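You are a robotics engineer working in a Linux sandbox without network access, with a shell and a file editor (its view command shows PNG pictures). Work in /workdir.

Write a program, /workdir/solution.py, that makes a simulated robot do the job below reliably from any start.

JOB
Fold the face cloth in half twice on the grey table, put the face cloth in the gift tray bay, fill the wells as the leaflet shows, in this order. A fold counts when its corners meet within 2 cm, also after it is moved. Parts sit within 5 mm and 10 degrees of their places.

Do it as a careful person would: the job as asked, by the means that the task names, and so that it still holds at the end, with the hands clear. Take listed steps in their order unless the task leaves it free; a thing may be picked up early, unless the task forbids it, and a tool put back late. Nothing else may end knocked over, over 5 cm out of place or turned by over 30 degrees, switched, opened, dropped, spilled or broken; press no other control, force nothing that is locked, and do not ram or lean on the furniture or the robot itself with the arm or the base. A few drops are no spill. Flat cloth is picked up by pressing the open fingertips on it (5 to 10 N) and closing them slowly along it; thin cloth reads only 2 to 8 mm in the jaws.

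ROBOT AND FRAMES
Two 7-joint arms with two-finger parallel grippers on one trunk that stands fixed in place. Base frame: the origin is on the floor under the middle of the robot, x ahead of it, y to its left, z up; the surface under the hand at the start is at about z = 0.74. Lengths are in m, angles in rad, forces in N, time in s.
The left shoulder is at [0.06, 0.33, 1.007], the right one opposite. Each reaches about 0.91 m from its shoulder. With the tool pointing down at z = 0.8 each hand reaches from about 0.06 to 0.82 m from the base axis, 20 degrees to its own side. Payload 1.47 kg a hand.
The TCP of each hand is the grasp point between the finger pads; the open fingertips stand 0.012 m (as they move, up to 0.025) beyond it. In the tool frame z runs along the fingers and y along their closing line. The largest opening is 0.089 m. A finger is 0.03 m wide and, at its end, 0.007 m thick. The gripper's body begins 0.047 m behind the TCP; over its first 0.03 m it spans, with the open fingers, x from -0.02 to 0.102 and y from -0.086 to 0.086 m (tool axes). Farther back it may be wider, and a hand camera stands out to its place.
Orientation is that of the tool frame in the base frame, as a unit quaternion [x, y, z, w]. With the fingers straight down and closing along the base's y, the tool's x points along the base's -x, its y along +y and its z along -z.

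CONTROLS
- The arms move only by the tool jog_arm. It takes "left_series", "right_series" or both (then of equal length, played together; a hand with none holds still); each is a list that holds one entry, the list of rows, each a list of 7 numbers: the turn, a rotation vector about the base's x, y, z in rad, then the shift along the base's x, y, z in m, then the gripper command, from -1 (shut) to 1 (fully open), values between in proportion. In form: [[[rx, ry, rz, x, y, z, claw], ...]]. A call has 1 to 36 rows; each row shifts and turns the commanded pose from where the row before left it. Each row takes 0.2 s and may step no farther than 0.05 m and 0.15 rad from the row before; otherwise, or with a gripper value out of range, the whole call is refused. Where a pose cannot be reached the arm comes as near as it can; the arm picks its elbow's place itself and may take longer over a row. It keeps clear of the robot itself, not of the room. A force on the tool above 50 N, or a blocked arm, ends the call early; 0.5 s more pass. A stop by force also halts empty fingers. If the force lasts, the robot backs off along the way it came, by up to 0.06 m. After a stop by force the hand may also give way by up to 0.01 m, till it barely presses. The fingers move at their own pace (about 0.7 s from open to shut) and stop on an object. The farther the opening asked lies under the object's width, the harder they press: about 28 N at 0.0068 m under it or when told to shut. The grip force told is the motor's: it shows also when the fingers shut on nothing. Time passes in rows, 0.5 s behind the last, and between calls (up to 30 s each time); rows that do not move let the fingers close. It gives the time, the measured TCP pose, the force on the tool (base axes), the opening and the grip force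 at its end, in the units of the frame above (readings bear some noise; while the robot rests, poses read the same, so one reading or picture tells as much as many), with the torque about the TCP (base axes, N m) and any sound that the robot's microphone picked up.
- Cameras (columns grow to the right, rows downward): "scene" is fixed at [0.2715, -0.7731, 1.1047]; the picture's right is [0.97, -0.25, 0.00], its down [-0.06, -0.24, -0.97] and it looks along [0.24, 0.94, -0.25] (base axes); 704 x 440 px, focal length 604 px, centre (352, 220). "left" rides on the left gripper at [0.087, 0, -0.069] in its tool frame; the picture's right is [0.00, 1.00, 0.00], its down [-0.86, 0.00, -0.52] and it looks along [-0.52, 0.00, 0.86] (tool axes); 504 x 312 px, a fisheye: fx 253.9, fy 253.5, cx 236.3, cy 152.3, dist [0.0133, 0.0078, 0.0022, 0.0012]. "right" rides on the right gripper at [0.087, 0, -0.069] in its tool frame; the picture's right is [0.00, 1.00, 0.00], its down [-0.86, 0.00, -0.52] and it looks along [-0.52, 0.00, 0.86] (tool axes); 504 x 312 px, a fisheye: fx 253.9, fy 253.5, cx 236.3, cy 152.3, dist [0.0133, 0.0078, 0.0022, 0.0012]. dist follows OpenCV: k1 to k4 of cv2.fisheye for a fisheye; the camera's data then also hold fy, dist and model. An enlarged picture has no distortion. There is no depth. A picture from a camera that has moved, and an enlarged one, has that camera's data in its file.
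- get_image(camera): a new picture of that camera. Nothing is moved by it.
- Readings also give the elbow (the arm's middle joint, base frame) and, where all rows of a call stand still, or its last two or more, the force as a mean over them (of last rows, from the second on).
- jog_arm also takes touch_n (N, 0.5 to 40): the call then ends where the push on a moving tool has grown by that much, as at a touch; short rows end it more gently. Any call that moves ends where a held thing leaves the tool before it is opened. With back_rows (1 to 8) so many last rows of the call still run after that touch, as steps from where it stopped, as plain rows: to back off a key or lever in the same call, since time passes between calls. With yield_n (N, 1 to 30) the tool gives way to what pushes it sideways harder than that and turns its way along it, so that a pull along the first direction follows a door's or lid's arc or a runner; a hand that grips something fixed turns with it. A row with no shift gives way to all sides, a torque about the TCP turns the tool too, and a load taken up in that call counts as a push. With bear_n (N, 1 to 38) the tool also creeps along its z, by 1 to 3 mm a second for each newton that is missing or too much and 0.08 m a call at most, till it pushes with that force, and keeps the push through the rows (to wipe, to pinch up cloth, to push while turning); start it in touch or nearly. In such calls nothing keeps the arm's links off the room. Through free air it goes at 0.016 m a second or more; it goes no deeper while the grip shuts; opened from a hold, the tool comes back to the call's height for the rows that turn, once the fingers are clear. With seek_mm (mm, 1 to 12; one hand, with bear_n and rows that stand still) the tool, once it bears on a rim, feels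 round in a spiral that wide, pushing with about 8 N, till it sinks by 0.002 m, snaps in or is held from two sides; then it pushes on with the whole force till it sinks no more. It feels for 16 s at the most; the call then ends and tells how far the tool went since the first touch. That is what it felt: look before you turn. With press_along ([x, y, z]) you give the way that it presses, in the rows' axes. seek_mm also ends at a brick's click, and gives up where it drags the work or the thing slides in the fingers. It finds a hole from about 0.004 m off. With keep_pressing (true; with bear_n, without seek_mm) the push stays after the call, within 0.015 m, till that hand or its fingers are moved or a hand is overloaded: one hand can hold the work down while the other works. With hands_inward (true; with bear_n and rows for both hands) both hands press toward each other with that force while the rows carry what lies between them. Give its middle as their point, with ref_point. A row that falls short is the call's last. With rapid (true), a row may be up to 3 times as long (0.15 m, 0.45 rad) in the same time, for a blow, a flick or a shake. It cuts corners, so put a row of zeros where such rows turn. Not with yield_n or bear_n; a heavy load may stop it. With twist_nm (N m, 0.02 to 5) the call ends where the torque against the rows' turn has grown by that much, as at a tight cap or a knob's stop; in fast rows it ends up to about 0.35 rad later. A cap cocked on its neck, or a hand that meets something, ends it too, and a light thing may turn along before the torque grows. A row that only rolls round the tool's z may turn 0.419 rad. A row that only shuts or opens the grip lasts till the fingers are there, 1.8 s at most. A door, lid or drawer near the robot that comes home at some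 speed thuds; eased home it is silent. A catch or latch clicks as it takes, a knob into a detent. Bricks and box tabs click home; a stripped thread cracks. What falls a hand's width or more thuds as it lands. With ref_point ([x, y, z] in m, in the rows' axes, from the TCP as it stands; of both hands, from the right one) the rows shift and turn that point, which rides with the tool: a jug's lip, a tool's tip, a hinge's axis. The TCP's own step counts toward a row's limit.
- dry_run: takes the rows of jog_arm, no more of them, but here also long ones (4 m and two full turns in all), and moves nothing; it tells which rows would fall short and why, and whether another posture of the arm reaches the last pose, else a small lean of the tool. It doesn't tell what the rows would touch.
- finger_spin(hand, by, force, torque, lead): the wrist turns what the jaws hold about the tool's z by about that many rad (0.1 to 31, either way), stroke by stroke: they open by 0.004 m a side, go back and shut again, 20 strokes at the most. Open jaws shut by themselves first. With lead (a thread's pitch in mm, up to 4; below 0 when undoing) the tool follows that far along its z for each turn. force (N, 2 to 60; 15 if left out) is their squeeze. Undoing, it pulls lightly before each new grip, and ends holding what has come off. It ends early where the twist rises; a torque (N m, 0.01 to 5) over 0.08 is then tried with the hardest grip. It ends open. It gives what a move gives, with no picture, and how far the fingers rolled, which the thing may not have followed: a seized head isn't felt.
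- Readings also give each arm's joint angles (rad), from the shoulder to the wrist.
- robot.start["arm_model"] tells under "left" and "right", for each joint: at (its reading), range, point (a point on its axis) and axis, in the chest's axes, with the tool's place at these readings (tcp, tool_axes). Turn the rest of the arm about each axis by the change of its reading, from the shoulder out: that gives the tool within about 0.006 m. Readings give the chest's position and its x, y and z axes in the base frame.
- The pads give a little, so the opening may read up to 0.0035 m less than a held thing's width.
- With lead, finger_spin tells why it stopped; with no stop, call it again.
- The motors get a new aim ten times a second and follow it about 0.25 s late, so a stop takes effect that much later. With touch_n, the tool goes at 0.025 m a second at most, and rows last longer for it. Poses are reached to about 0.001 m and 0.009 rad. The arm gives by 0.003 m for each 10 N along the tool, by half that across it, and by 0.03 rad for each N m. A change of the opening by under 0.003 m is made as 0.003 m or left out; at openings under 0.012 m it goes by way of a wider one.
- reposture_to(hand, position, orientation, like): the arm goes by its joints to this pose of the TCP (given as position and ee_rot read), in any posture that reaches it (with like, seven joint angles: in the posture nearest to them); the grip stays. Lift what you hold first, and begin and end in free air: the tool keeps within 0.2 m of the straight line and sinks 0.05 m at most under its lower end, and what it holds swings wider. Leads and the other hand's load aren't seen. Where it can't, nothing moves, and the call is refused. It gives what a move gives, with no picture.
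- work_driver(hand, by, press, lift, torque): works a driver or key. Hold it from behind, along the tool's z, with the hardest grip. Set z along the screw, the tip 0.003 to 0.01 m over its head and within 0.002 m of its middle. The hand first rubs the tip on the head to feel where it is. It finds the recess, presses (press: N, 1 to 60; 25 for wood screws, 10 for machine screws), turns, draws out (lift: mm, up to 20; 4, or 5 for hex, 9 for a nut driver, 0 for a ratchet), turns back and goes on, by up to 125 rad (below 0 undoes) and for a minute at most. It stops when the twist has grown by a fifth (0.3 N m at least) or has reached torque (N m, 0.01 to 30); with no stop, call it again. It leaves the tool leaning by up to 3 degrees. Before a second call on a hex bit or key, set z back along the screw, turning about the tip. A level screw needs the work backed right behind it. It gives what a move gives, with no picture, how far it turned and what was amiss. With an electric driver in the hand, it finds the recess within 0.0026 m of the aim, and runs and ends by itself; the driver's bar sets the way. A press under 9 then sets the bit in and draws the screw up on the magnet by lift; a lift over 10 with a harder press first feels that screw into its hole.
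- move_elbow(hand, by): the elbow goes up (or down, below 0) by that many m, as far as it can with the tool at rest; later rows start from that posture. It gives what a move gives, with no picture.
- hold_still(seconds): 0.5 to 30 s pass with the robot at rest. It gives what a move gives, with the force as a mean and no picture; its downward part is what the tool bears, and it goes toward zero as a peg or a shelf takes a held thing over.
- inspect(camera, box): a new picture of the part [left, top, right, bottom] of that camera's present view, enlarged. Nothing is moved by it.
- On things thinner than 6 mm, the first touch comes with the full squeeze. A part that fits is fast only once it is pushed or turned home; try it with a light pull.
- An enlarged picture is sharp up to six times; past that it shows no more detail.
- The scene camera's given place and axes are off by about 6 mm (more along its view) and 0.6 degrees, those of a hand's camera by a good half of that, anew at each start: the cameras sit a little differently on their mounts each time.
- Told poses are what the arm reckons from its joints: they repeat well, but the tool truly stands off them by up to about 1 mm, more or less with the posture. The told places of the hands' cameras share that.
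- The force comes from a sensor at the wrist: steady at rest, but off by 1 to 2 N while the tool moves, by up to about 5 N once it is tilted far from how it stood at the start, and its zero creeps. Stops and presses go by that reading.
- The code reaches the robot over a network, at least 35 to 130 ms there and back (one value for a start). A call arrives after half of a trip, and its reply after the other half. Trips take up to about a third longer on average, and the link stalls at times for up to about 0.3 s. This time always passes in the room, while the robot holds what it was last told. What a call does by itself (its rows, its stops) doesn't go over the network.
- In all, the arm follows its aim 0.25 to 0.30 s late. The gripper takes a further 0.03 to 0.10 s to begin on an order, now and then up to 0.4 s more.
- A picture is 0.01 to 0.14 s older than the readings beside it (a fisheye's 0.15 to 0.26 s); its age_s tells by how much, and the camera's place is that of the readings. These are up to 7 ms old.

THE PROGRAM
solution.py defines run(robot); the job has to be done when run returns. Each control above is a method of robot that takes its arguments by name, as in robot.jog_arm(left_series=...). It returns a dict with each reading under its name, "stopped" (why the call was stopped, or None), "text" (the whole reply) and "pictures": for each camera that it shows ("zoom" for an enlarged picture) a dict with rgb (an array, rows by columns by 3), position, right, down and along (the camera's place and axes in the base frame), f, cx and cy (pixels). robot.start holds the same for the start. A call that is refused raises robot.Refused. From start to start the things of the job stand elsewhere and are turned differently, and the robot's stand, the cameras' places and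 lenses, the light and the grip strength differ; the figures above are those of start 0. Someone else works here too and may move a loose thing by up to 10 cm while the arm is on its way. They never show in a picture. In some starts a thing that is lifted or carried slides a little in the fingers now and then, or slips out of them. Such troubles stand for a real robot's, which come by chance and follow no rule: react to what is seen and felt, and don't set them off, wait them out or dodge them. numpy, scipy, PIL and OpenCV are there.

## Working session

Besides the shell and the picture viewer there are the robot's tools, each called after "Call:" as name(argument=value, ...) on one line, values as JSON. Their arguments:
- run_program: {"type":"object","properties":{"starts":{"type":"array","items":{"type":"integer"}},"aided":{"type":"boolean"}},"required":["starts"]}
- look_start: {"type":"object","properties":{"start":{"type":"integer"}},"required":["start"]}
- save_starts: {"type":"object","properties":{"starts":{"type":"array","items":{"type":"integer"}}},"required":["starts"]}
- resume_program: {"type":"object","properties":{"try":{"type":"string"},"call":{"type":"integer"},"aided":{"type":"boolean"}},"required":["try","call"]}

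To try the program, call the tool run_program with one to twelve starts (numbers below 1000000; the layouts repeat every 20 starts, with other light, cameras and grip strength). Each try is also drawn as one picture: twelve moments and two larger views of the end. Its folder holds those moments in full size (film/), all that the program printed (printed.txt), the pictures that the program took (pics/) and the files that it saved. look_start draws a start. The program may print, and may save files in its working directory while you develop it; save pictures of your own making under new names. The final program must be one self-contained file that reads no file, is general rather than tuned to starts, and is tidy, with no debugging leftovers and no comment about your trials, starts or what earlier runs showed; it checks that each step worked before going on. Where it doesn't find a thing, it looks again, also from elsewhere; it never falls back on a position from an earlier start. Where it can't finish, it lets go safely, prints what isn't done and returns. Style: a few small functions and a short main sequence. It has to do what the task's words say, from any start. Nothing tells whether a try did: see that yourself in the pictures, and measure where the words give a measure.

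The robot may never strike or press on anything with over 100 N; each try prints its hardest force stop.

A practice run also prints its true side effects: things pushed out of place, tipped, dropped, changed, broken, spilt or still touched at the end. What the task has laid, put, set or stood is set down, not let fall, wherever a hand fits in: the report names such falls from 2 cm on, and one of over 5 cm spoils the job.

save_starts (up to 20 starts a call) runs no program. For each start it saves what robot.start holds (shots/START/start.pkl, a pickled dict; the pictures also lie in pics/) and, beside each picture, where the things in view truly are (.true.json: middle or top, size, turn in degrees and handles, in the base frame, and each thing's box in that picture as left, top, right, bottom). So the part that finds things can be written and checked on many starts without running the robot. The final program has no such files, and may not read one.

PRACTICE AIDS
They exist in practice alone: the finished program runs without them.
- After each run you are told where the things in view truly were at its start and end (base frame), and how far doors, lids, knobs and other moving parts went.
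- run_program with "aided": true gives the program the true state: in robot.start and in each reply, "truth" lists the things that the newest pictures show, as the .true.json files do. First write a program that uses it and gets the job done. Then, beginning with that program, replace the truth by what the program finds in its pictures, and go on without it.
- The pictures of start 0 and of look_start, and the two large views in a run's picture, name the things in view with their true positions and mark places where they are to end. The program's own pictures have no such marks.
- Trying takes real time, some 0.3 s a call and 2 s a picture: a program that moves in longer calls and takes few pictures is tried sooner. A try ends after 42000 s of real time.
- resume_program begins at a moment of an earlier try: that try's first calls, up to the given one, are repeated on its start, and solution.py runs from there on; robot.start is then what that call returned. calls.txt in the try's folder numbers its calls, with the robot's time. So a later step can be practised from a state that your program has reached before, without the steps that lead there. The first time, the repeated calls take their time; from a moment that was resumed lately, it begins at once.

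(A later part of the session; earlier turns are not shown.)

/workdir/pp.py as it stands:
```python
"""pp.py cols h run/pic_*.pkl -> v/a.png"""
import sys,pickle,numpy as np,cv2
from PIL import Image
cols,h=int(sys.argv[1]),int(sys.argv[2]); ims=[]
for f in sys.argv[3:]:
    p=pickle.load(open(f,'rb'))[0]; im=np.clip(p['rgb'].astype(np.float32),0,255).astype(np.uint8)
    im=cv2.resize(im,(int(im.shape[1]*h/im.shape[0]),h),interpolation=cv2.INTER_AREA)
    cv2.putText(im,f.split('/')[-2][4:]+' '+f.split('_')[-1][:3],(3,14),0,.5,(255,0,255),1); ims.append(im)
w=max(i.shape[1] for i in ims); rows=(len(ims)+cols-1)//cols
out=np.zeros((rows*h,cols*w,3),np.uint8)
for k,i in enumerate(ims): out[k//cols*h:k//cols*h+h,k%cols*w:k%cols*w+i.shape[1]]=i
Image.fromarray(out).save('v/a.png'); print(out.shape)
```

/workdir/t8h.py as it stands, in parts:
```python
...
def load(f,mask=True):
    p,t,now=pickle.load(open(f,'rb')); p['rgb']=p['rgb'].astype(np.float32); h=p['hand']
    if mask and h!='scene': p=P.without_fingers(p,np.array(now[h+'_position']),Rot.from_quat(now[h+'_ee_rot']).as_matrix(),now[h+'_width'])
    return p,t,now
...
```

```bash
cd /workdir; R=runs/023_start101; python pp.py 4 330 $R/pic_060.pkl $R/pic_062.pkl $R/pic_064.pkl $R/pic_073.pkl $R/pic_075.pkl $R/pic_077.pkl $R/pic_342.pkl $R/pic_344.pkl $R/pic_346.pkl $R/pic_448.pkl $R/pic_450.pkl $R/pic_452.pkl; sed -n '64,72p' $R/texts.txt | cut -c1-420
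```

```text
(990, 1320, 3)
64 inspect real 1.6 {'camera': 'right', 'box': [128, 0, 349, 188]} 1.87 times; it has an f, cx and cy of its own
65 jog_arm real 7.8 {'right_series': 11, 'rapid': True} time: 98.0 | left_position: [0.36, 0.4591, 1.0489] | left_ft_force: [0.3, -0.1, -0.3] | left_width: 0.0888 | left_gripper_force: 0.0 | right_position: [0.6697, -0.2298, 0.8799] | right_ft_force: [-0.2, -0.1, 0.0] | right_width: 0.0561 | right_gripper_force: 0.0
66 jog_arm real 2.4 {'right_series': 3} time: 99.2 | left_position: [0.3601, 0.459, 1.0489] | left_ft_force: [0.1, -0.2, -0.1] | left_width: 0.0888 | left_gripper_force: 0.0 | right_position: [0.6683, -0.2303, 0.8304] | right_ft_force: [-0.1, 0.0, -0.1] | right_width: 0.0561 | right_gripper_force: 0.1
67 jog_arm real 5.8 {'right_series': 1, 'touch_n': 3} time: 102.2 | left_position: [0.3601, 0.459, 1.0489] | left_ft_force: [0.1, 0.1, 0.1] | left_width: 0.0888 | left_gripper_force: 0.1 | right_position: [0.6703, -0.2275, 0.7912] | right_ft_force: [-0.3, 0.1, 0.0] | right_width: 0.0561 | right_gripper_force: 0.1
68 jog_arm real 4.9 {'right_series': 2} time: 103.5 | left_position: [0.3601, 0.459, 1.0489] | left_ft_force: [0.2, -0.1, -0.2] | left_mean force: [0.18, -0.04, -0.21] | left_width: 0.0888 | left_gripper_force: 0.1 | right_position: [0.6699, -0.2278, 0.791] | right_ft_force: [0.0, -0.1, 0.0] | right_mean force: [-0.19, 0.03, 0.3] | right_width: 0.0381 | right_gripper_force: 27.7
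69 jog_arm real 15.4 {'right_series': 25} time: 109.1 | left_position: [0.3601, 0.459, 1.049] | left_ft_force: [0.2, 0.0, -0.2] | left_width: 0.0888 | left_gripper_force: 0.1 | right_position: [0.5597, -0.2193, 0.86] | right_ft_force: [-0.2, 0.0, -0.4] | right_width: 0.0375 | right_gripper_force: 27.8
70 jog_arm real 5.2 {'right_series': 3, 'touch_n': 3} time: 110.6 | left_position: [0.36, 0.459, 1.049] | left_ft_force: [0.4, 0.0, -0.3] | left_width: 0.0888 | left_gripper_force: 0.1 | right_position: [0.5599, -0.2191, 0.8476] | right_ft_force: [-0.3, -0.1, 0.2] | right_width: 0.0375 | right_gripper_force: 27.7 | stopped in row 1 (right hand): the force on the tool changed by as much as was asked; the commanded pos
71 jog_arm real 3.7 {'right_series': 3} time: 112.0 | left_position: [0.3601, 0.459, 1.049] | left_ft_force: [0.0, 0.0, 0.0] | left_width: 0.0888 | left_gripper_force: 0.1 | right_position: [0.5592, -0.2192, 0.8599] | right_ft_force: [-0.2, 0.0, -0.3] | right_width: 0.0456 | right_gripper_force: 0.1
72 jog_arm real 6.9 {'right_series': 11, 'rapid': True} time: 114.8 | left_position: [0.36, 0.4591, 1.0489] | left_ft_force: [0.0, -0.1, 0.0] | left_width: 0.0888 | left_gripper_force: 0.0 | right_position: [0.4893, -0.086, 0.8943] | right_ft_force: [-2.3, -2.0, -0.2] | right_width: 0.0885 | right_gripper_force: 0.1/workdir/pp.py:6: RuntimeWarning: invalid value encountered in cast
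  p=pickle.load(open(f,'rb'))[0]; im=np.clip(p['rgb'].astype(np.float32),0,255).astype(np.uint8)
```

View /workdir/v/a.png

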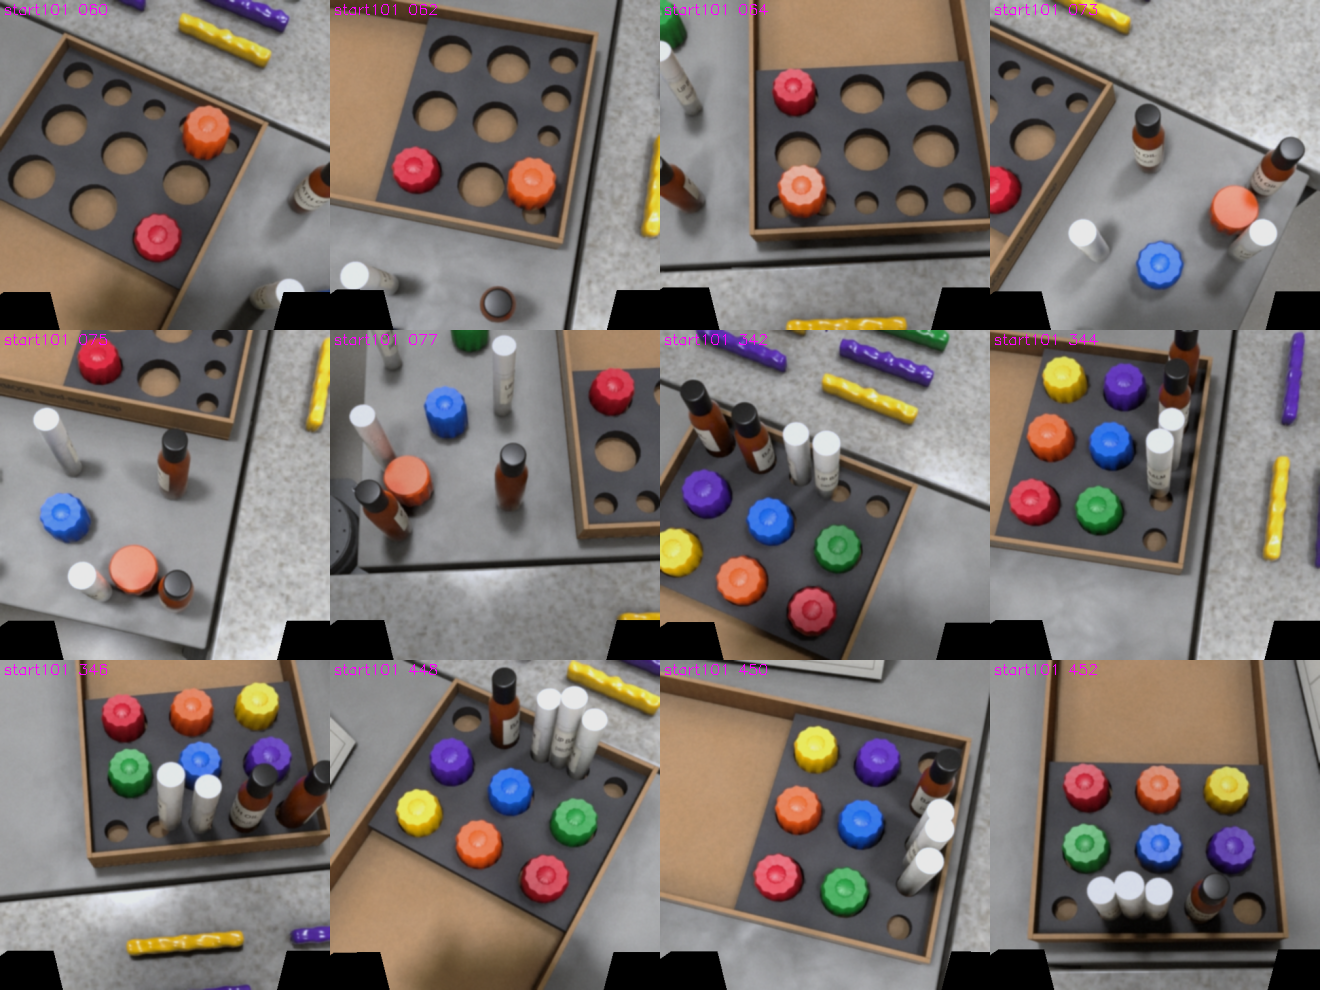

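```bash
cd /workdir/runs; grep -il "left the tool\|slip\|leaves the tool\|left the fingers" */texts.txt | head -20; grep -h -i "stopped in" 014*/texts.txt | grep -v "changed by as much" | cut -c1-900 | sed 's/left_position.*right_position/.../' | head
```

```text
007_start20/texts.txt
014_start6/texts.txt
014_start9/texts.txt
023_start104/texts.txt
023_start106/texts.txt
023_start117/texts.txt
131 jog_arm real 28.4 {'right_series': 3, 'bear_n': 8, 'seek_mm': 5, 'press_along': [0, 0, -1]} time: 210.4 | ...: [0.6899, -0.031, 0.7833] | right_ft_force: [0.1, 0.2, 0.6] | right_mean force: [-0.52, -0.27, 6.01] | right_width: 0.0376 | right_gripper_force: 27.7 | the right tool went since the first touch: [-0.0015, 0.0039, -0.01] | stopped in row 3 (right hand): it sank and bears again, or is held from two sides; the commanded pose is now the measured one
229 jog_arm real 22.2 {'right_series': 3, 'bear_n': 8, 'seek_mm': 5, 'press_along': [0, 0, -1]} time: 361.9 | ...: [0.6878, -0.085, 0.7818] | right_ft_force: [0.1, -0.4, 0.7] | right_mean force: [-0.63, -0.2, 6.06] | right_width: 0.0376 | right_gripper_force: 27.8 | the right tool went since the first touch: [-0.0012, 0.0032, -0.0098] | stopped in row 3 (right hand): it sank and bears again, or is held from two sides; the commanded pose is now the measured one
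265 jog_arm real 19.6 {'right_series': 3, 'bear_n': 8, 'seek_mm': 5, 'press_along': [0, 0, -1]} time: 435.5 | ...: [0.6235, -0.1281, 0.8063] | right_ft_force: [0.2, 0.6, 1.0] | right_mean force: [-0.49, -0.63, 6.67] | right_width: 0.018 | right_gripper_force: 27.8 | the right tool went since the first touch: [0.0009, 0.0038, -0.0099] | stopped in row 3 (right hand): it sank and bears again, or is held from two sides; the commanded pose is now the measured one
277 jog_arm real 21.5 {'right_series': 3, 'bear_n': 8, 'seek_mm': 5, 'press_along': [0, 0, -1]} time: 455.9 | ...: [0.5859, -0.128, 0.8063] | right_ft_force: [0.2, 0.2, 0.0] | right_mean force: [-0.39, -0.26, 6.59] | right_width: 0.018 | right_gripper_force: 28.3 | the right tool went since the first touch: [-0.0002, 0.0023, -0.0099] | stopped in row 3 (right hand): it sank and bears again, or is held from two sides; the commanded pose is now the measured one
245 jog_arm real 6.8 {'right_series': 9} time: 334.1 | ...: [0.6482, -0.1146, 0.8368] | right_ft_force: [0.6, -0.4, 0.5] | right_width: 0.0 | right_gripper_force: 21.4 | stopped in row 5 (right hand): the held thing left the tool; the commanded pose is now the measured one
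313 jog_arm real 23.8 {'right_series': 3, 'bear_n': 8, 'seek_mm': 5, 'press_along': [0, 0, -1]} time: 427.5 | ...: [0.6875, -0.1365, 0.8069] | right_ft_force: [0.3, -0.5, 0.0] | right_mean force: [-1.16, -0.64, 5.7] | right_width: 0.0178 | right_gripper_force: 28.2 | the right tool went since the first touch: [-0.0017, -0.0019, -0.0098] | stopped in row 3 (right hand): it sank and bears again, or is held from two sides; the commanded pose is now the measured one
320 jog_arm real 8.2 {'right_series': 14} time: 438.8 | ...: [0.5757, -0.128, 0.9066] | right_ft_force: [0.5, -0.4, -0.2] | right_width: 0.0 | right_gripper_force: 22.2 | stopped in row 12 (right hand): the held thing left the tool; the commanded pose is now the measured one
221 jog_arm real 8.5 {'right_series': 8} time: 312.4 | ...: [0.6027, -0.1365, 0.8715] | right_ft_force: [-0.5, 0.0, -0.5] | right_mean force: [0.37, 0.39, 0.12] | right_width: 0.0078 | right_gripper_force: 2.8 | stopped in row 8 (right hand): the held thing left the tool; the commanded pose is now the measured one
```

```bash
cd /workdir/runs; for s in 103 104 108; do echo == $s; grep -v '   mv\|   pic\|!!\|0.00 None\|fill .* True\|REPOST' 023_start$s/log.txt | cut -c1-135 | head -62; done
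```

```text
== 103
DROP 49 10 [ 0.6158 -0.0541  0.7737]
41-50 t=78 fill orange False
70-70 t=103 fit_stray 0.57 orange at [596 -66  31] tilt 18 head 15 | true tilt 21 yaw -152 err [ 2  0 -1]
70-70 t=103 settled None
70-74 t=112 take [-0.0007  0.      0.0209] w40.8 [-60.  -0.]
70-77 t=121 move_aside [ 0.5404 -0.0693]
83-83 t=129 fit_stray 0.74 orange at [537 -68  13] tilt 1 head 40 | true tilt 0 yaw -14 err [0 0 1]
83-85 t=132 settled orange at [537 -68  12] tilt 0 head 0 | true tilt 0 yaw -14 err [0 0 0]
64-85 t=132 stand_up orange True
50-85 t=132 tidy_up filled 1 missing []
DROP 107 20 [0.7366 0.0186 0.7781]
99-108 t=172 fill yellow False
128-128 t=196 fit_stray 0.61 yellow at [715  35  24] tilt 176 head 154 | true tilt 0 yaw -104 err [ 1  1 -2]
128-128 t=196 settled None
128-132 t=204 take [-0.0039 -0.      0.0237] w38.1 [20. 13.]
128-135 t=212 move_aside [ 0.5247 -0.07  ]
141-141 t=220 fit_stray 0.59 yellow at [525 -70  13] tilt 2 head 169 | true tilt 0 yaw -43 err [ 1 -1  1]
141-146 t=229 settled yellow at [525 -70  12] tilt 0 head 0 | true tilt 0 yaw -43 err [ 1 -1  0]
122-146 t=229 stand_up yellow True
108-146 t=229 tidy_up filled 2 missing []
DROP 198 8 [ 0.5645 -0.1023  0.7731]
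190-199 t=312 fill vial False
219-219 t=336 fit_stray 0.39 vial at [ 524 -100   36] tilt 15 head -136 | true tilt 0 yaw 98 err [ 1 -2  2]
234-234 t=361 fit_stray 0.46 vial at [524 -98  36] tilt 5 head 162 | true tilt 0 yaw 98 err [1 0 2]
240-240 t=371 fit_stray 0.45 vial at [524 -98  37] tilt 1 head 140 | true tilt 0 yaw 98 err [1 0 3]
240-245 t=380 settled vial at [524 -98  34] tilt 0 head 0 | true tilt 0 yaw 98 err [1 0 0]
213-245 t=380 stand_up vial True
199-245 t=380 tidy_up filled 6 missing []
DROP 275 3 [ 0.5202 -0.0452  0.7457]
267-276 t=430 fill balm False
296-296 t=457 fit_stray 0.73 balm at [509 -26   9] tilt 90 head -21 | true tilt 90 yaw 66 err [1 0 0]
296-301 t=466 settled balm at [509 -26   9] tilt 90 head -21 | true tilt 90 yaw 66 err [1 0 0]
301-306 t=474 take [-0.0003  0.      0.0182] w17.9 [-21.  -0.]
301-309 t=482 move_aside [ 0.4644 -0.0384]
315-315 t=489 fit_stray 0.76 balm at [464 -39  11] tilt 91 head -99 | true tilt 90 yaw 169 err [0 0 2]
315-320 t=498 settled balm at [464 -39   9] tilt 90 head 80 | true tilt 90 yaw 169 err [0 0 0]
320-324 t=505 take [ 0.0088 -0.      0.021 ] w17.6 [ 81. -30.]
320-327 t=511 tip_over facing 80 -> True
333-333 t=520 fit_stray 0.37 balm at [477 -28  40] tilt 144 head 40 | true tilt 0 yaw 90 err [13 10  8]
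339-339 t=531 fit_stray 0.38 balm at [458 -25  40] tilt 33 head -64 | true tilt 0 yaw 90 err [-6 13  8]
345-345 t=540 fit_stray 0.35 balm at [458 -27  88] tilt 152 head -59 | true tilt 0 yaw 90 err [-6 11 56]
351-351 t=549 fit_stray 0.38 balm at [458 -27  41] tilt 31 head -62 | true tilt 0 yaw 90 err [-6 11  9]
363-363 t=568 fit_stray 0.33 balm at [472 -33  49] tilt 147 head 40 | true tilt 0 yaw 90 err [ 8  5 17]
396-396 t=629 fill balm False
416-416 t=656 fit_stray 0.37 balm at [478 -27  40] tilt 35 head -139 | true tilt 0 yaw 90 err [14 11  8]
410-416 t=656 stand_up balm False
396-416 t=656 tidy_up filled 10 missing []
no tray in view
== 104
49-57 t=83 fill yellow False
76-76 t=109 fill yellow False
95-95 t=137 fill yellow False
114-114 t=164 fill yellow False
133-133 t=190 fill yellow False
DROP 160 9 [ 0.5075 -0.2239  0.7784]
152-161 t=227 fill green False
181-181 t=249 fit_stray 0.53 yellow at [357  66  15] tilt 7 head -59 | true tilt 0 yaw 173 err [ 3 -3  3]
181-183 t=252 settled yellow at [357  66  12] tilt 0 head 0 | true tilt 0 yaw 173 err [ 3 -3  0]
175-183 t=252 stand_up yellow True
188-188 t=259 fill green False
210-210 t=290 fill green False
229-229 t=314 fill green False
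248-248 t=338 fill green False
267-284 t=398 fill blue False
304-304 t=422 fit_stray 0.74 green at [ 514 -227   22] tilt 25 head -93 | true tilt 21 yaw 176 err [-1  0  0]
304-304 t=422 settled None
304-309 t=430 take [-0.0001 -0.      0.0255] w37.5 [90. -0.]
304-312 t=439 move_aside [0.3506 0.0619]
318-318 t=447 fit_stray 0.39 green at [347  59  40] tilt 36 head -43 | true tilt 6 yaw 160 err [ 0 -1  3]
337-351 t=499 fill blue False
371-371 t=523 fit_stray 0.78 green at [347  59  35] tilt 177 head 106 | true tilt 6 yaw 160 err [ 0 -1 -2]
371-371 t=523 settled None
371-378 t=537 take [ 0.0009 -0.      0.0208] w38.7 [-60.   0.]
371-381 t=546 move_aside [0.3539 0.1096]
DROP 405 7 [ 0.5375 -0.2511  0.7785]
397-406 t=585 fill purple False
425-425 t=610 fill purple False
444-444 t=637 fill purple False
463-463 t=662 fill purple False
482-482 t=687 fill purple False
DROP 520 5 [ 0.4549 -0.1377  0.7736]
512-521 t=747 fill vial False
540-548 t=783 fill vial False
567-575 t=819 fill vial False
594-602 t=853 fill vial False
621-625 t=882 fill vial False
DROP 652 10 [ 0.5719 -0.2829  0.766 ]
644-653 t=920 fill balm False
672-686 t=972 fill balm False
705-707 t=1000 fill balm False
726-728 t=1028 fill balm False
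747-749 t=1055 fill balm False
DROP 788 6 [ 0.4174 -0.2279  0.7465]
780-789 t=1109 fill balm False
808-808 t=1135 fill balm False
827-827 t=1162 fill balm False
846-846 t=1188 fill balm False
865-865 t=1214 fill balm False
no tray in view
== 108
DROP 32 15 [ 0.6151 -0.1342  0.7737]
24-33 t=52 fill red False
53-53 t=78 fit_stray 0.73 red at [ 593 -107   32] tilt 29 head 0 | true tilt 22 yaw 163 err [-1 -2  0]
53-53 t=78 settled None
53-57 t=87 take [ 0.0006 -0.      0.0206] w40.8 [-50.   0.]
53-60 t=96 move_aside [ 0.5214 -0.163 ]
66-66 t=103 fit_stray 0.75 red at [ 520 -162   13] tilt 1 head -14 | true tilt 0 yaw -70 err [ 0 -2  1]
66-68 t=106 settled red at [ 520 -162   12] tilt 0 head 0 | true tilt 0 yaw -70 err [ 0 -2  0]
47-68 t=106 stand_up red True
74-74 t=114 fit_stray 0.40 balm at [ 507 -232   40] tilt 154 head 171 | true tilt 0 yaw -156 err [-14  -3   8]
80-80 t=124 fit_stray 0.40 balm at [ 533 -231   48] tilt 146 head 5 | true tilt 0 yaw -156 err [12 -2 16]
93-101 t=159 fill red False
122-122 t=187 fill red False
143-143 t=216 fill red False
164-164 t=243 fill red False
DROP 237 6 [ 0.5634 -0.3164  0.7456]
229-238 t=354 fill purple False
258-258 t=378 fit_stray 0.72 red at [ 502 -226   13] tilt 2 head -27 | true tilt 0 yaw -86 err [ 1 -2  1]
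258-260 t=381 settled red at [ 502 -226   12] tilt 0 head 0 | true tilt 0 yaw -86 err [ 1 -2  0]
252-260 t=381 stand_up red True
266-266 t=388 fit_stray 0.69 purple at [ 527 -304   13] tilt 3 head -167 | true tilt 0 yaw -120 err [-1 -2  1]
266-268 t=391 settled purple at [ 527 -304   12] tilt 0 head 0 | true tilt 0 yaw -120 err [-1 -2  0]
260-268 t=391 stand_up purple True
274-274 t=398 fit_stray 0.24 vial at [ 527 -213   89] tilt 29 head 80 | true tilt 0 yaw -44 err [  15 -176   55]
DROP 306 17 [ 0.7297 -0.2343  0.7738]
298-307 t=455 fill vial False
327-327 t=485 fit_stray 0.45 vial at [ 690 -234   38] tilt 144 head -91 | true tilt 0 yaw -45 err [  1  -6 -10]
327-327 t=485 settled None
327-331 t=494 take [-0.0006  0.      0.0252] w24.8 [-60.  -0.]
327-334 t=503 move_aside [0.4462 0.0778]
340-340 t=512 fit_stray 0.41 vial at [447  67  36] tilt 14 head -132 | true tilt 0 yaw 109 err [ 0 -2  2]
349-349 t=529 fit_stray 0.24 vial at [ 833 -145   76] tilt 104 head 87 | true tilt 0 yaw 109 err [ 386 -214   42]
362-362 t=553 fill vial False
382-382 t=579 fit_stray 0.43 vial at [448  68  36] tilt 16 head -131 | true tilt 0 yaw 109 err [ 1 -1  2]
382-384 t=582 settled vial at [448  68  34] tilt 0 head 0 | true tilt 0 yaw 109 err [ 1 -1  0]
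376-384 t=582 stand_up vial True
393-393 t=598 fit_stray 0.24 vial at [ 850 -140   49] tilt 45 head 152 | true tilt 0 yaw 109 err [ 403 -209   15]
417-417 t=646 fill vial False
437-437 t=674 fit_stray 0.24 vial at [ 841 -141   59] tilt 45 head 150 | true tilt 0 yaw 109 err [90 96 21]
446-446 t=692 fit_stray 0.34 vial at [ 740 -244   35] tilt 134 head -138 | true tilt 0 yaw 109 err [-11  -7  -3]
453-453 t=705 fill vial False
473-473 t=732 fit_stray 0.24 vial at [ 846 -142   54] tilt 39 head 170 | true tilt 0 yaw 109 err [95 95 16]
479-479 t=741 fit_stray 0.34 vial at [ 740 -244   36] tilt 132 head -138 | true tilt 0 yaw 109 err [-11  -7  -2]
486-486 t=753 fill vial False
506-506 t=780 fit_stray 0.24 vial at [ 835 -146   74] tilt 110 head 82 | true tilt 0 yaw 109 err [84 91 36]
512-512 t=789 fit_stray 0.34 vial at [ 739 -244   37] tilt 135 head -136 | true tilt 0 yaw 109 err [-12  -7  -1]
519-519 t=803 fill vial False
539-539 t=832 fit_stray 0.24 vial at [ 839 -145   64] tilt 51 head 135 | true tilt 0 yaw 109 err [88 92 26]
545-545 t=841 fit_stray 0.34 vial at [ 742 -249   35] tilt 128 head -156 | true tilt 0 yaw 109 err [ -9 -12  -3]
552-552 t=855 fill vial False
572-572 t=885 fit_stray 0.24 vial at [ 832 -145   78] tilt 97 head 92 | true tilt 0 yaw 109 err [81 92 40]
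578-578 t=894 fit_stray 0.34 vial at [ 741 -246   37] tilt 134 head -144 | true tilt 0 yaw 109 err [-10  -9  -1]
607-607 t=942 fill balm False
627-627 t=967 fit_stray 0.40 vial at [407 173  36] tilt 21 head -119 | true tilt 0 yaw -11 err [2 1 2]
621-627 t=967 stand_up vial False
636-636 t=984 fit_stray 0.30 balm at [ 840 -168   69] tilt 115 head -54 | true tilt 0 yaw 28 err [169  68  33]
649-649 t=1009 fill balm False
669-669 t=1038 fit_stray 0.27 balm at [ 641 -303   23] tilt 97 head 1 | true tilt 0 yaw 52 err [  5 -66 -13]
675-675 t=1048 fit_stray 0.28 balm at [ 632 -229   87] tilt 45 head 102 | true tilt 0 yaw 52 err [-4  8 51]
682-682 t=1062 fill balm False
702-702 t=1090 fit_stray 0.29 vial at [ 641 -245   44] tilt 154 head -58 | true tilt 0 yaw 109 err [-110   -8    6]
708-708 t=1100 fit_stray 0.33 vial at [ 741 -244   34] tilt 130 head -136 | true tilt 0 yaw 109 err [-10  -7  -4]
```

```bash
cd /workdir/runs; grep -h -i "left the tool" 023_start10[46]/texts.txt 023_start117/texts.txt | cut -c1-900 | sed 's/left_position.*right_position/.../'; echo; cut -c1-150 023_start106/log.txt | tail -22; echo; sed -n '47,62p' 023_start104/texts.txt | sed 's/left_position.*right_position/.../' | cut -c1-330; head -12 023_start104/log.txt | cut -c1-200
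```

```text
789 jog_arm real 5.9 {'right_series': 4} time: 1109.3 | ...: [0.4168, -0.2288, 0.8576] | right_ft_force: [-0.1, -0.1, -0.5] | right_width: 0.0252 | right_gripper_force: 0.0 | stopped in row 4 (right hand): the held thing left the tool; the commanded pose is now the measured one
137 jog_arm real 3.9 {'right_series': 23} time: 226.3 | ...: [0.4862, 0.1167, 0.7978] | right_ft_force: [-0.3, -0.2, 1.0] | right_width: 0.0 | right_gripper_force: 23.1 | stopped in row 3 (right hand): the held thing left the tool; the commanded pose is now the measured one
570 jog_arm real 7.3 {'right_series': 4} time: 885.5 | ...: [0.4446, -0.0462, 0.8575] | right_ft_force: [-0.2, 0.1, -0.2] | right_width: 0.0251 | right_gripper_force: 0.0 | stopped in row 4 (right hand): the held thing left the tool; the commanded pose is now the measured one

93 t=151.3 slide  -> None
   pic 95 F2 R0 145 142 a-181 at -394,332: 3,1,0 3,4,22 -6,5,16 -2,-9,7 SPREAD 14/22 open 0.27 top 32
101 t=166.9 take_open_side  -> True
104 t=179.0 lay_in_bay  -> None
   pic 106 F2 R0 149 144 a91 at -20,-160: 2,-3,8 3,-7,27 2,6,22 -6,5,14 SPREAD 15/19 open 0.26 top 37
107-118 t=202 fill red True
118-129 t=217 fill orange True
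129-138 t=228 fill yellow False
158-158 t=253 fit_stray 0.70 yellow at [482 141  13] tilt 1 head 73 | true tilt 0 yaw 95 err [1 0 1]
158-160 t=257 settled yellow at [482 141  12] tilt 0 head 0 | true tilt 0 yaw 95 err [1 0 0]
152-160 t=257 stand_up yellow True
138-160 t=257 tidy_up filled 2 missing []
160-172 t=276 fill yellow True
172-183 t=292 fill green True
183-194 t=309 fill blue True
194-205 t=326 fill purple True
205-216 t=343 fill vial True
216-227 t=361 fill vial True
227-238 t=378 fill balm True
238-249 t=397 fill balm True
249-260 t=417 fill balm True
no tray in view

47 jog_arm real 2.9 {'right_series': 2} time: 70.0 | ...: [0.5771, -0.1823, 0.8046] | right_ft_force: [-0.3, 0.4, -0.2] | right_width: 0.0381 | right_gripper_force: 27.5
48 jog_arm real 5.0 {'right_series': 2, 'touch_n': 3} time: 72.0 | ...: [0.5769, -0.1821, 0.7822] | right_ft_force: [-0.4, 0.1, 0.7] | right_width: 0.0381 | right_gripper_force: 27.8 | stopped in row 2 (right hand): the force on the tool changed by as much as was asked; the commanded pose now lies on the row's line, as far along
49 jog_arm real 3.6 {'right_series': 4} time: 73.7 | ...: [0.577, -0.1818, 0.8603] | right_ft_force: [-0.1, 0.1, -0.1] | right_width: 0.0456 | right_gripper_force: 0.0
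50 jog_arm real 2.1 {'right_series': 3, 'rapid': True} time: 74.9 | ...: [0.5816, -0.1824, 0.8591] | right_ft_force: [0.0, 0.1, -0.2] | right_width: 0.0456 | right_gripper_force: 0.0
51 inspect real 1.3 {'camera': 'right', 'box': [89, 0, 382, 257]} 1.33 times; it has an f, cx and cy of its own
52 jog_arm real 4.0 {'right_series': 7, 'rapid': True} time: 77.0 | ...: [0.2484, 0.1181, 0.868] | right_ft_force: [0.0, 0.2, -0.3] | right_width: 0.0525 | right_gripper_force: 0.2
53 inspect real 1.1 {'camera': 'right', 'box': [163, 36, 311, 184]} 3.08 times; it has an f, cx and cy of its own
54 jog_arm real 4.3 {'right_series': 6} time: 78.8 | ...: [0.3042, 0.1173, 0.7955] | right_ft_force: [-0.1, 0.1, 0.1] | right_width: 0.0525 | right_gripper_force: 0.1
55 jog_arm real 2.8 {'right_series': 1, 'touch_n': 4} time: 80.0 | ...: [0.3022, 0.1182, 0.7782] | right_ft_force: [0.0, 0.2, 0.1] | right_width: 0.0525 | right_gripper_force: 0.0
56 jog_arm real 2.8 {'right_series': 2} time: 81.0 | ...: [0.3031, 0.1186, 0.7784] | right_ft_force: [-0.1, 0.2, 0.0] | right_width: 0.0 | right_gripper_force: 22.5
57 jog_arm real 4.6 {'right_series': 3} time: 82.8 | ...: [0.3021, 0.1185, 0.8553] | right_ft_force: [0.0, 0.6, 0.3] | right_width: 0.0519 | right_gripper_force: 0.0
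58 jog_arm real 3.9 {'right_series': 7, 'rapid': True} time: 84.7 | ...: [0.4989, -0.2112, 1.0145] | right_ft_force: [-0.2, 0.5, -0.1] | right_width: 0.0888 | right_gripper_force: 0.1
59 inspect real 1.2 {'camera': 'right', 'box': [85, 0, 384, 256]} 1.30 times; it has an f, cx and cy of its own
60 jog_arm real 3.1 {'right_series': 5, 'rapid': True} time: 86.5 | ...: [0.5285, -0.1613, 0.9108] | right_ft_force: [-0.1, 0.1, -0.3] | right_width: 0.0888 | right_gripper_force: 0.0
61 inspect real 1.4 {'camera': 'right', 'box': [118, 0, 354, 202]} 1.74 times; it has an f, cx and cy of its own
62 jog_arm real 4.5 {'right_series': 7, 'rapid': True} time: 88.5 | ...: [0.4885, -0.2745, 0.9126] | right_ft_force: [-0.1, 0.1, 0.0] | right_width: 0.0888 | right_gripper_force: 0.2
   !! 2 right hand out of reach, approached as far as the arm can: row 4 (row 4: the arm would meet the robot's body; short by 0.011 m and 0.157 rad)
REPOSTURE 3 right
   pic 26 F0 R1 220 154 a89 -133,96,3 -205,33,3 -173,-118,3 -47,83,4 open 0.36 top 57
27-38 t=57 fill red True
38-49 t=74 fill orange True
49-57 t=83 fill yellow False
   !! 72 right hand out of reach, approached as far as the arm can: row 5 (row 5: the arm would meet the robot's body; short by 0.022 m and 0.087 rad)
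REPOSTURE 73 right
76-76 t=109 fill yellow False
   !! 91 right hand out of reach, approached as far as the arm can: row 7 (row 7: the arm would meet the robot's body; short by 0.058 m and 0.227 rad)
REPOSTURE 92 right
95-95 t=137 fill yellow False
```

```bash
cd /workdir; ls runs/013_start2 | head -30; python - <<'E'
import pickle,numpy as np
from PIL import Image
p=pickle.load(open('runs/013_start2/view_r_leaflet.pkl','rb'))
im=np.asarray(p[0]['rgb']); print(im.shape)
Image.fromarray(np.clip(im,0,255).astype(np.uint8)).save('v/a.png')
for t in p[1]:
    if 'leaf' in t['name'] or 'tray' in t['name'] or 'balm' in t['name']: print(t)
E
```

```text
calls.txt
film
film.png
pics
printed.txt
solution.py
texts.txt
timing.txt
view_l0.pkl
view_l1.pkl
view_l2.pkl
view_l_cloth.pkl
view_l_survey.pkl
view_r0.pkl
view_r1.pkl
view_r2.pkl
view_r_leaflet.pkl
view_r_survey.pkl
view_r_wells.pkl
(504, 504, 3)
{'name': 'gift tray bay', 'top': [0.676, 0.041, 0.744], 'size': [0.186, 0.192], 'yaw': -90.0}
{'name': 'lip balm stick', 'centre': [0.435, -0.046, 0.772], 'size': [0.018, 0.018, 0.064], 'yaw': 33.0, 'tilt': 0, 'foot_top_z': [0.74, 0.804]}
{'name': 'lip balm stick', 'centre': [0.508, -0.003, 0.772], 'size': [0.018, 0.018, 0.064], 'yaw': -85.0, 'tilt': 0, 'foot_top_z': [0.74, 0.804]}
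{'name': 'lip balm stick', 'centre': [0.47, -0.1, 0.772], 'size': [0.018, 0.018, 0.064], 'yaw': 134.0, 'tilt': 0, 'foot_top_z': [0.74, 0.804]}
{'name': 'gift tray', 'centre': [0.676, -0.037, 0.752], 'size': [0.35, 0.2, 0.024], 'yaw': -90.0, 'tilt': 0, 'foot_top_z': [0.74, 0.764]}
{'name': 'gift leaflet', 'centre': [0.94, 0.074, 0.873], 'size': [0.42, 0.193, 0.265], 'yaw': -104.0, 'tilt': 0, 'foot_top_z': [0.74, 1.005]}
```

View /workdir/v/a.png

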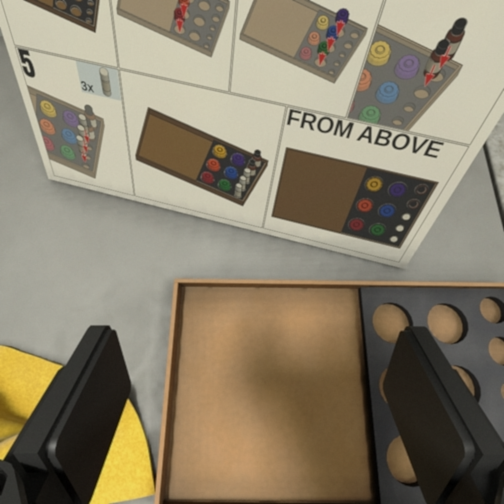

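```bash
cd /workdir/runs; for s in 110 111 116 117; do echo == $s; grep -v '   mv\|   pic\|!!\|0.00 None\|fill .* True\|REPOST\|fit_stray 0\.[0-3]\|tidy_up\|stand_up' 023_start$s/log.txt | cut -c1-125 | sed 's/ t=[0-9]*//; s/^[0-9]*-//' | awk '!(/fill .* False/ && s[$2$3]++>1)' | head -46; done
```

```text
== 110
DROP 54 2 [0.448  0.007  0.7728]
55 fill yellow False
74 fill yellow False
DROP 180 5 [ 0.504  -0.2035  0.7786]
181 fill purple False
DROP 219 6 [ 0.4488 -0.1733  0.7736]
220 fill vial False
DROP 258 21 [ 0.6124 -0.2339  0.7661]
259 fill vial False
324 fit_stray 0.68 yellow at [397 -90  14] tilt 3 head 172 | true tilt 0 yaw 19 err [1 0 2]
326 settled yellow at [397 -90  12] tilt 0 head 0 | true tilt 0 yaw 19 err [1 0 0]
335 fit_stray 0.48 vial at [ 625 -235   29] tilt 84 head -72 | true tilt 83 yaw -155 err [-1  0 -1]
335 settled None
343 take None w0.0 [-72.  -0.]
344 move_aside [ 0.6249 -0.2346]
350 fit_stray 0.51 vial at [ 622 -237   31] tilt 80 head -68 | true tilt 83 yaw -147 err [ 0 -1  1]
350 settled None
358 take None w0.0 [-69.  -0.]
359 move_aside [ 0.6216 -0.2366]
365 fit_stray 0.48 vial at [ 624 -236   28] tilt 83 head -71 | true tilt 83 yaw -156 err [ 1 -1 -2]
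365 settled None
373 take None w32.8 [-72.   0.]
374 move_aside [ 0.624  -0.2355]
380 fit_stray 0.52 vial at [ 614 -239   30] tilt 81 head -71 | true tilt 82 yaw -22 err [ 2 -1  0]
380 settled None
388 take [ 0.0203 -0.      0.0107] w24.4 [-72.   0.]
391 move_aside [0.3493 0.0665]
397 fit_stray 0.59 vial at [352  62  15] tilt 90 head 92 | true tilt 90 yaw -176 err [ 2 -1  2]
399 settled vial at [352  62  12] tilt 90 head 92 | true tilt 90 yaw -176 err [ 2 -1 -1]
406 take [0.0074 0.     0.0175] w24.8 [ 93. -30.]
409 tip_over facing 92 -> True
424 note_wells lost ['vial'] gained []
DROP 476 16 [ 0.5456 -0.2232  0.7663]
477 fill balm False
513 fill balm False
521 note_wells lost ['balm'] gained []
no tray in view
== 111
DROP 32 20 [ 0.5596 -0.1131  0.7745]
33 fill red False
53 fit_stray 0.79 red at [551 -76  16] tilt 176 head -49 | true tilt 0 yaw -134 err [-1  0  0]
53 settled None
61 take None w0.0 [-40.   0.]
62 move_aside [ 0.5515 -0.076 ]
68 fit_stray 0.79 red at [564 -63  13] tilt 2 head 123 | true tilt 0 yaw -137 err [ 0  0 -3]
68 settled None
76 take None w0.0 [-60.  -0.]
77 move_aside [ 0.5639 -0.0631]
83 fit_stray 0.77 red at [581 -55  13] tilt 2 head 159 | true tilt 0 yaw -139 err [ 0 -1 -3]
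83 settled None
90 take [0.0001 0.     0.0212] w37.5 [-60.  -0.]
93 move_aside [ 0.4727 -0.0983]
99 fit_stray 0.75 red at [ 472 -101   13] tilt 1 head -62 | true tilt 0 yaw 0 err [-1 -1  1]
101 settled red at [ 472 -101   12] tilt 0 head 0 | true tilt 0 yaw 0 err [-1 -1  0]
DROP 131 13 [ 0.6736 -0.1139  0.7662]
132 fill yellow False
152 fit_stray 0.77 yellow at [652 -84  21] tilt 15 head 89 | true tilt 18 yaw 2 err [0 1 0]
152 settled None
156 take [ 0.     -0.      0.0208] w40.0 [30.  0.]
159 move_aside [0.398  0.0808]
165 fit_stray 0.70 yellow at [401  76  13] tilt 1 head -84 | true tilt 0 yaw 44 err [0 0 1]
167 settled yellow at [401  76  12] tilt 0 head 0 | true tilt 0 yaw 44 err [0 0 0]
DROP 219 12 [ 0.6659 -0.2573  0.7733]
220 fill vial False
240 fit_stray 0.61 vial at [ 688 -334   13] tilt 88 head 18 | true tilt 90 yaw -72 err [ 1 -1  1]
246 fit_stray 0.61 vial at [ 686 -333   14] tilt 90 head 17 | true tilt 90 yaw -72 err [-1  0  2]
270 fill vial False
290 fit_stray 0.58 vial at [ 686 -334   13] tilt 90 head 20 | true tilt 90 yaw -72 err [-1 -1  1]
296 fit_stray 0.61 vial at [ 687 -333   14] tilt 90 head 17 | true tilt 90 yaw -72 err [0 0 2]
329 fit_stray 0.58 vial at [ 686 -333   13] tilt 90 head 21 | true tilt 90 yaw -72 err [-1  0  1]
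335 fit_stray 0.60 vial at [ 686 -333   13] tilt 90 head 17 | true tilt 90 yaw -72 err [-1  0  1]
368 fit_stray 0.57 vial at [ 687 -333   13] tilt 90 head 19 | true tilt 90 yaw -72 err [0 0 1]
374 fit_stray 0.61 vial at [ 686 -333   13] tilt 90 head 18 | true tilt 90 yaw -72 err [-1  0  1]
407 fit_stray 0.59 vial at [ 686 -334   13] tilt 88 head 19 | true tilt 90 yaw -72 err [-1 -1  1]
413 fit_stray 0.61 vial at [ 686 -333   13] tilt 90 head 18 | true tilt 90 yaw -72 err [-1  0  1]
446 fit_stray 0.61 vial at [ 686 -334   13] tilt 88 head 18 | true tilt 90 yaw -72 err [-1 -1  1]
452 fit_stray 0.59 vial at [ 686 -332   13] tilt 89 head 17 | true tilt 90 yaw -72 err [-1  1  1]
DROP 473 3 [ 0.5189 -0.2142  0.7741]
474 fill balm False
518 fill balm False
no tray in view
== 116
DROP 43 5 [0.4915 0.0386 0.7735]
44 fill orange False
DROP 119 9 [ 0.5861 -0.1581  0.7735]
120 fill purple False
140 fit_stray 0.75 purple at [ 560 -189   13] tilt 1 head 178 | true tilt 0 yaw 76 err [0 0 1]
142 settled purple at [ 560 -189   12] tilt 0 head 0 | true tilt 0 yaw 76 err [0 0 0]
DROP 165 3 [ 0.4733 -0.1108  0.7742]
166 fill vial False
199 fill vial False
DROP 372 10 [ 0.514  -0.1302  0.7738]
373 fill balm False
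431 fill balm False
no tray in view
== 117
DROP 32 11 [ 0.5481 -0.034   0.7738]
33 fill red False
53 fit_stray 0.75 red at [596  -4  16] tilt 175 head -154 | true tilt 180 yaw -83 err [-2 -1  0]
62 fit_stray 0.71 red at [596  -3  16] tilt 179 head -150 | true tilt 180 yaw -83 err [-2  0  0]
62 settled None
66 take [-0.0006  0.      0.0206] w37.5 [-60.  -0.]
70 move_aside [ 0.4136 -0.1386]
77 fill red False
100 fit_stray 0.64 red at [406 -53  14] tilt 3 head -121 | true tilt 0 yaw 36 err [-1 -1  2]
102 settled red at [406 -53  12] tilt 0 head 0 | true tilt 0 yaw 36 err [-1 -1  0]
129 fit_stray 0.70 balm at [341 -72  10] tilt 88 head -8 | true tilt 90 yaw -98 err [ 0 -1  1]
DROP 203 9 [ 0.6198 -0.1444  0.7781]
204 fill purple False
224 fit_stray 0.69 purple at [ 584 -186   30] tilt 114 head -33 | true tilt 113 yaw -81 err [-1 -1 -1]
230 fit_stray 0.71 purple at [ 584 -185   31] tilt 110 head -32 | true tilt 113 yaw -81 err [-1  0  0]
230 settled None
234 take [-0.0003  0.      0.0214] w37.5 [-32.   0.]
237 move_aside [ 0.414  -0.0941]
246 fit_stray 0.70 purple at [418 -59  14] tilt 175 head -146 | true tilt 180 yaw 51 err [-2  0  2]
248 settled purple at [418 -59  12] tilt 180 head -180 | true tilt 180 yaw 51 err [-2  0  0]
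252 take [-0.0007 -0.      0.0213] w38.1 [-0. -0.]
255 move_aside [ 0.414  -0.0935]
260 fill purple False
286 fit_stray 0.67 purple at [413 -93  15] tilt 7 head 8 | true tilt 180 yaw 132 err [-2 -1  3]
288 settled purple at [413 -93  12] tilt 180 head -180 | true tilt 180 yaw 132 err [-2 -1  0]
292 take [ 0.002 -0.     0.019] w38.1 [ 80. -30.]
295 tip_over facing 80 -> True
299 take [-0.0068 -0.      0.0169] w37.5 [ 80. -30.]
302 tip_over facing 80 -> True
311 fit_stray 0.69 purple at [413 -93  13] tilt 1 head -102 | true tilt 0 yaw -145 err [0 0 1]
313 settled purple at [413 -93  12] tilt 0 head 0 | true tilt 0 yaw -145 err [0 0 0]
DROP 357 4 [ 0.4921 -0.08    0.7498]
358 fill vial False
381 fit_stray 0.57 vial at [ 442 -104   14] tilt 92 head -54 | true tilt 90 yaw -144 err [ 0 -3  1]
383 settled vial at [ 442 -104   12] tilt 90 head -54 | true tilt 90 yaw -144 err [ 0 -3 -1]
391 take [0.0001 0.     0.0127] w24.8 [-55.   0.]
394 move_aside [ 0.4137 -0.1693]
415 fill vial False
435 fit_stray 0.54 vial at [ 413 -171   14] tilt 90 head 80 | true tilt 90 yaw -10 err [-1  0  1]
462 fit_stray 0.54 vial at [ 414 -170   13] tilt 90 head 80 | true tilt 90 yaw -10 err [0 1 0]
489 fit_stray 0.55 vial at [ 413 -171   15] tilt 86 head 81 | true tilt 90 yaw -10 err [-1  0  2]
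516 fit_stray 0.51 vial at [ 413 -171   14] tilt 93 head 78 | true tilt 90 yaw -10 err [-1  0  1]
543 fit_stray 0.54 vial at [ 413 -171   13] tilt 90 head 79 | true tilt 90 yaw -10 err [-1  0  0]
DROP 569 8 [ 0.446  -0.0462  0.7482]
570 fill balm False
590 fit_stray 0.68 balm at [341 -72  11] tilt 87 head -7 | true tilt 90 yaw -98 err [ 0 -1  2]
```

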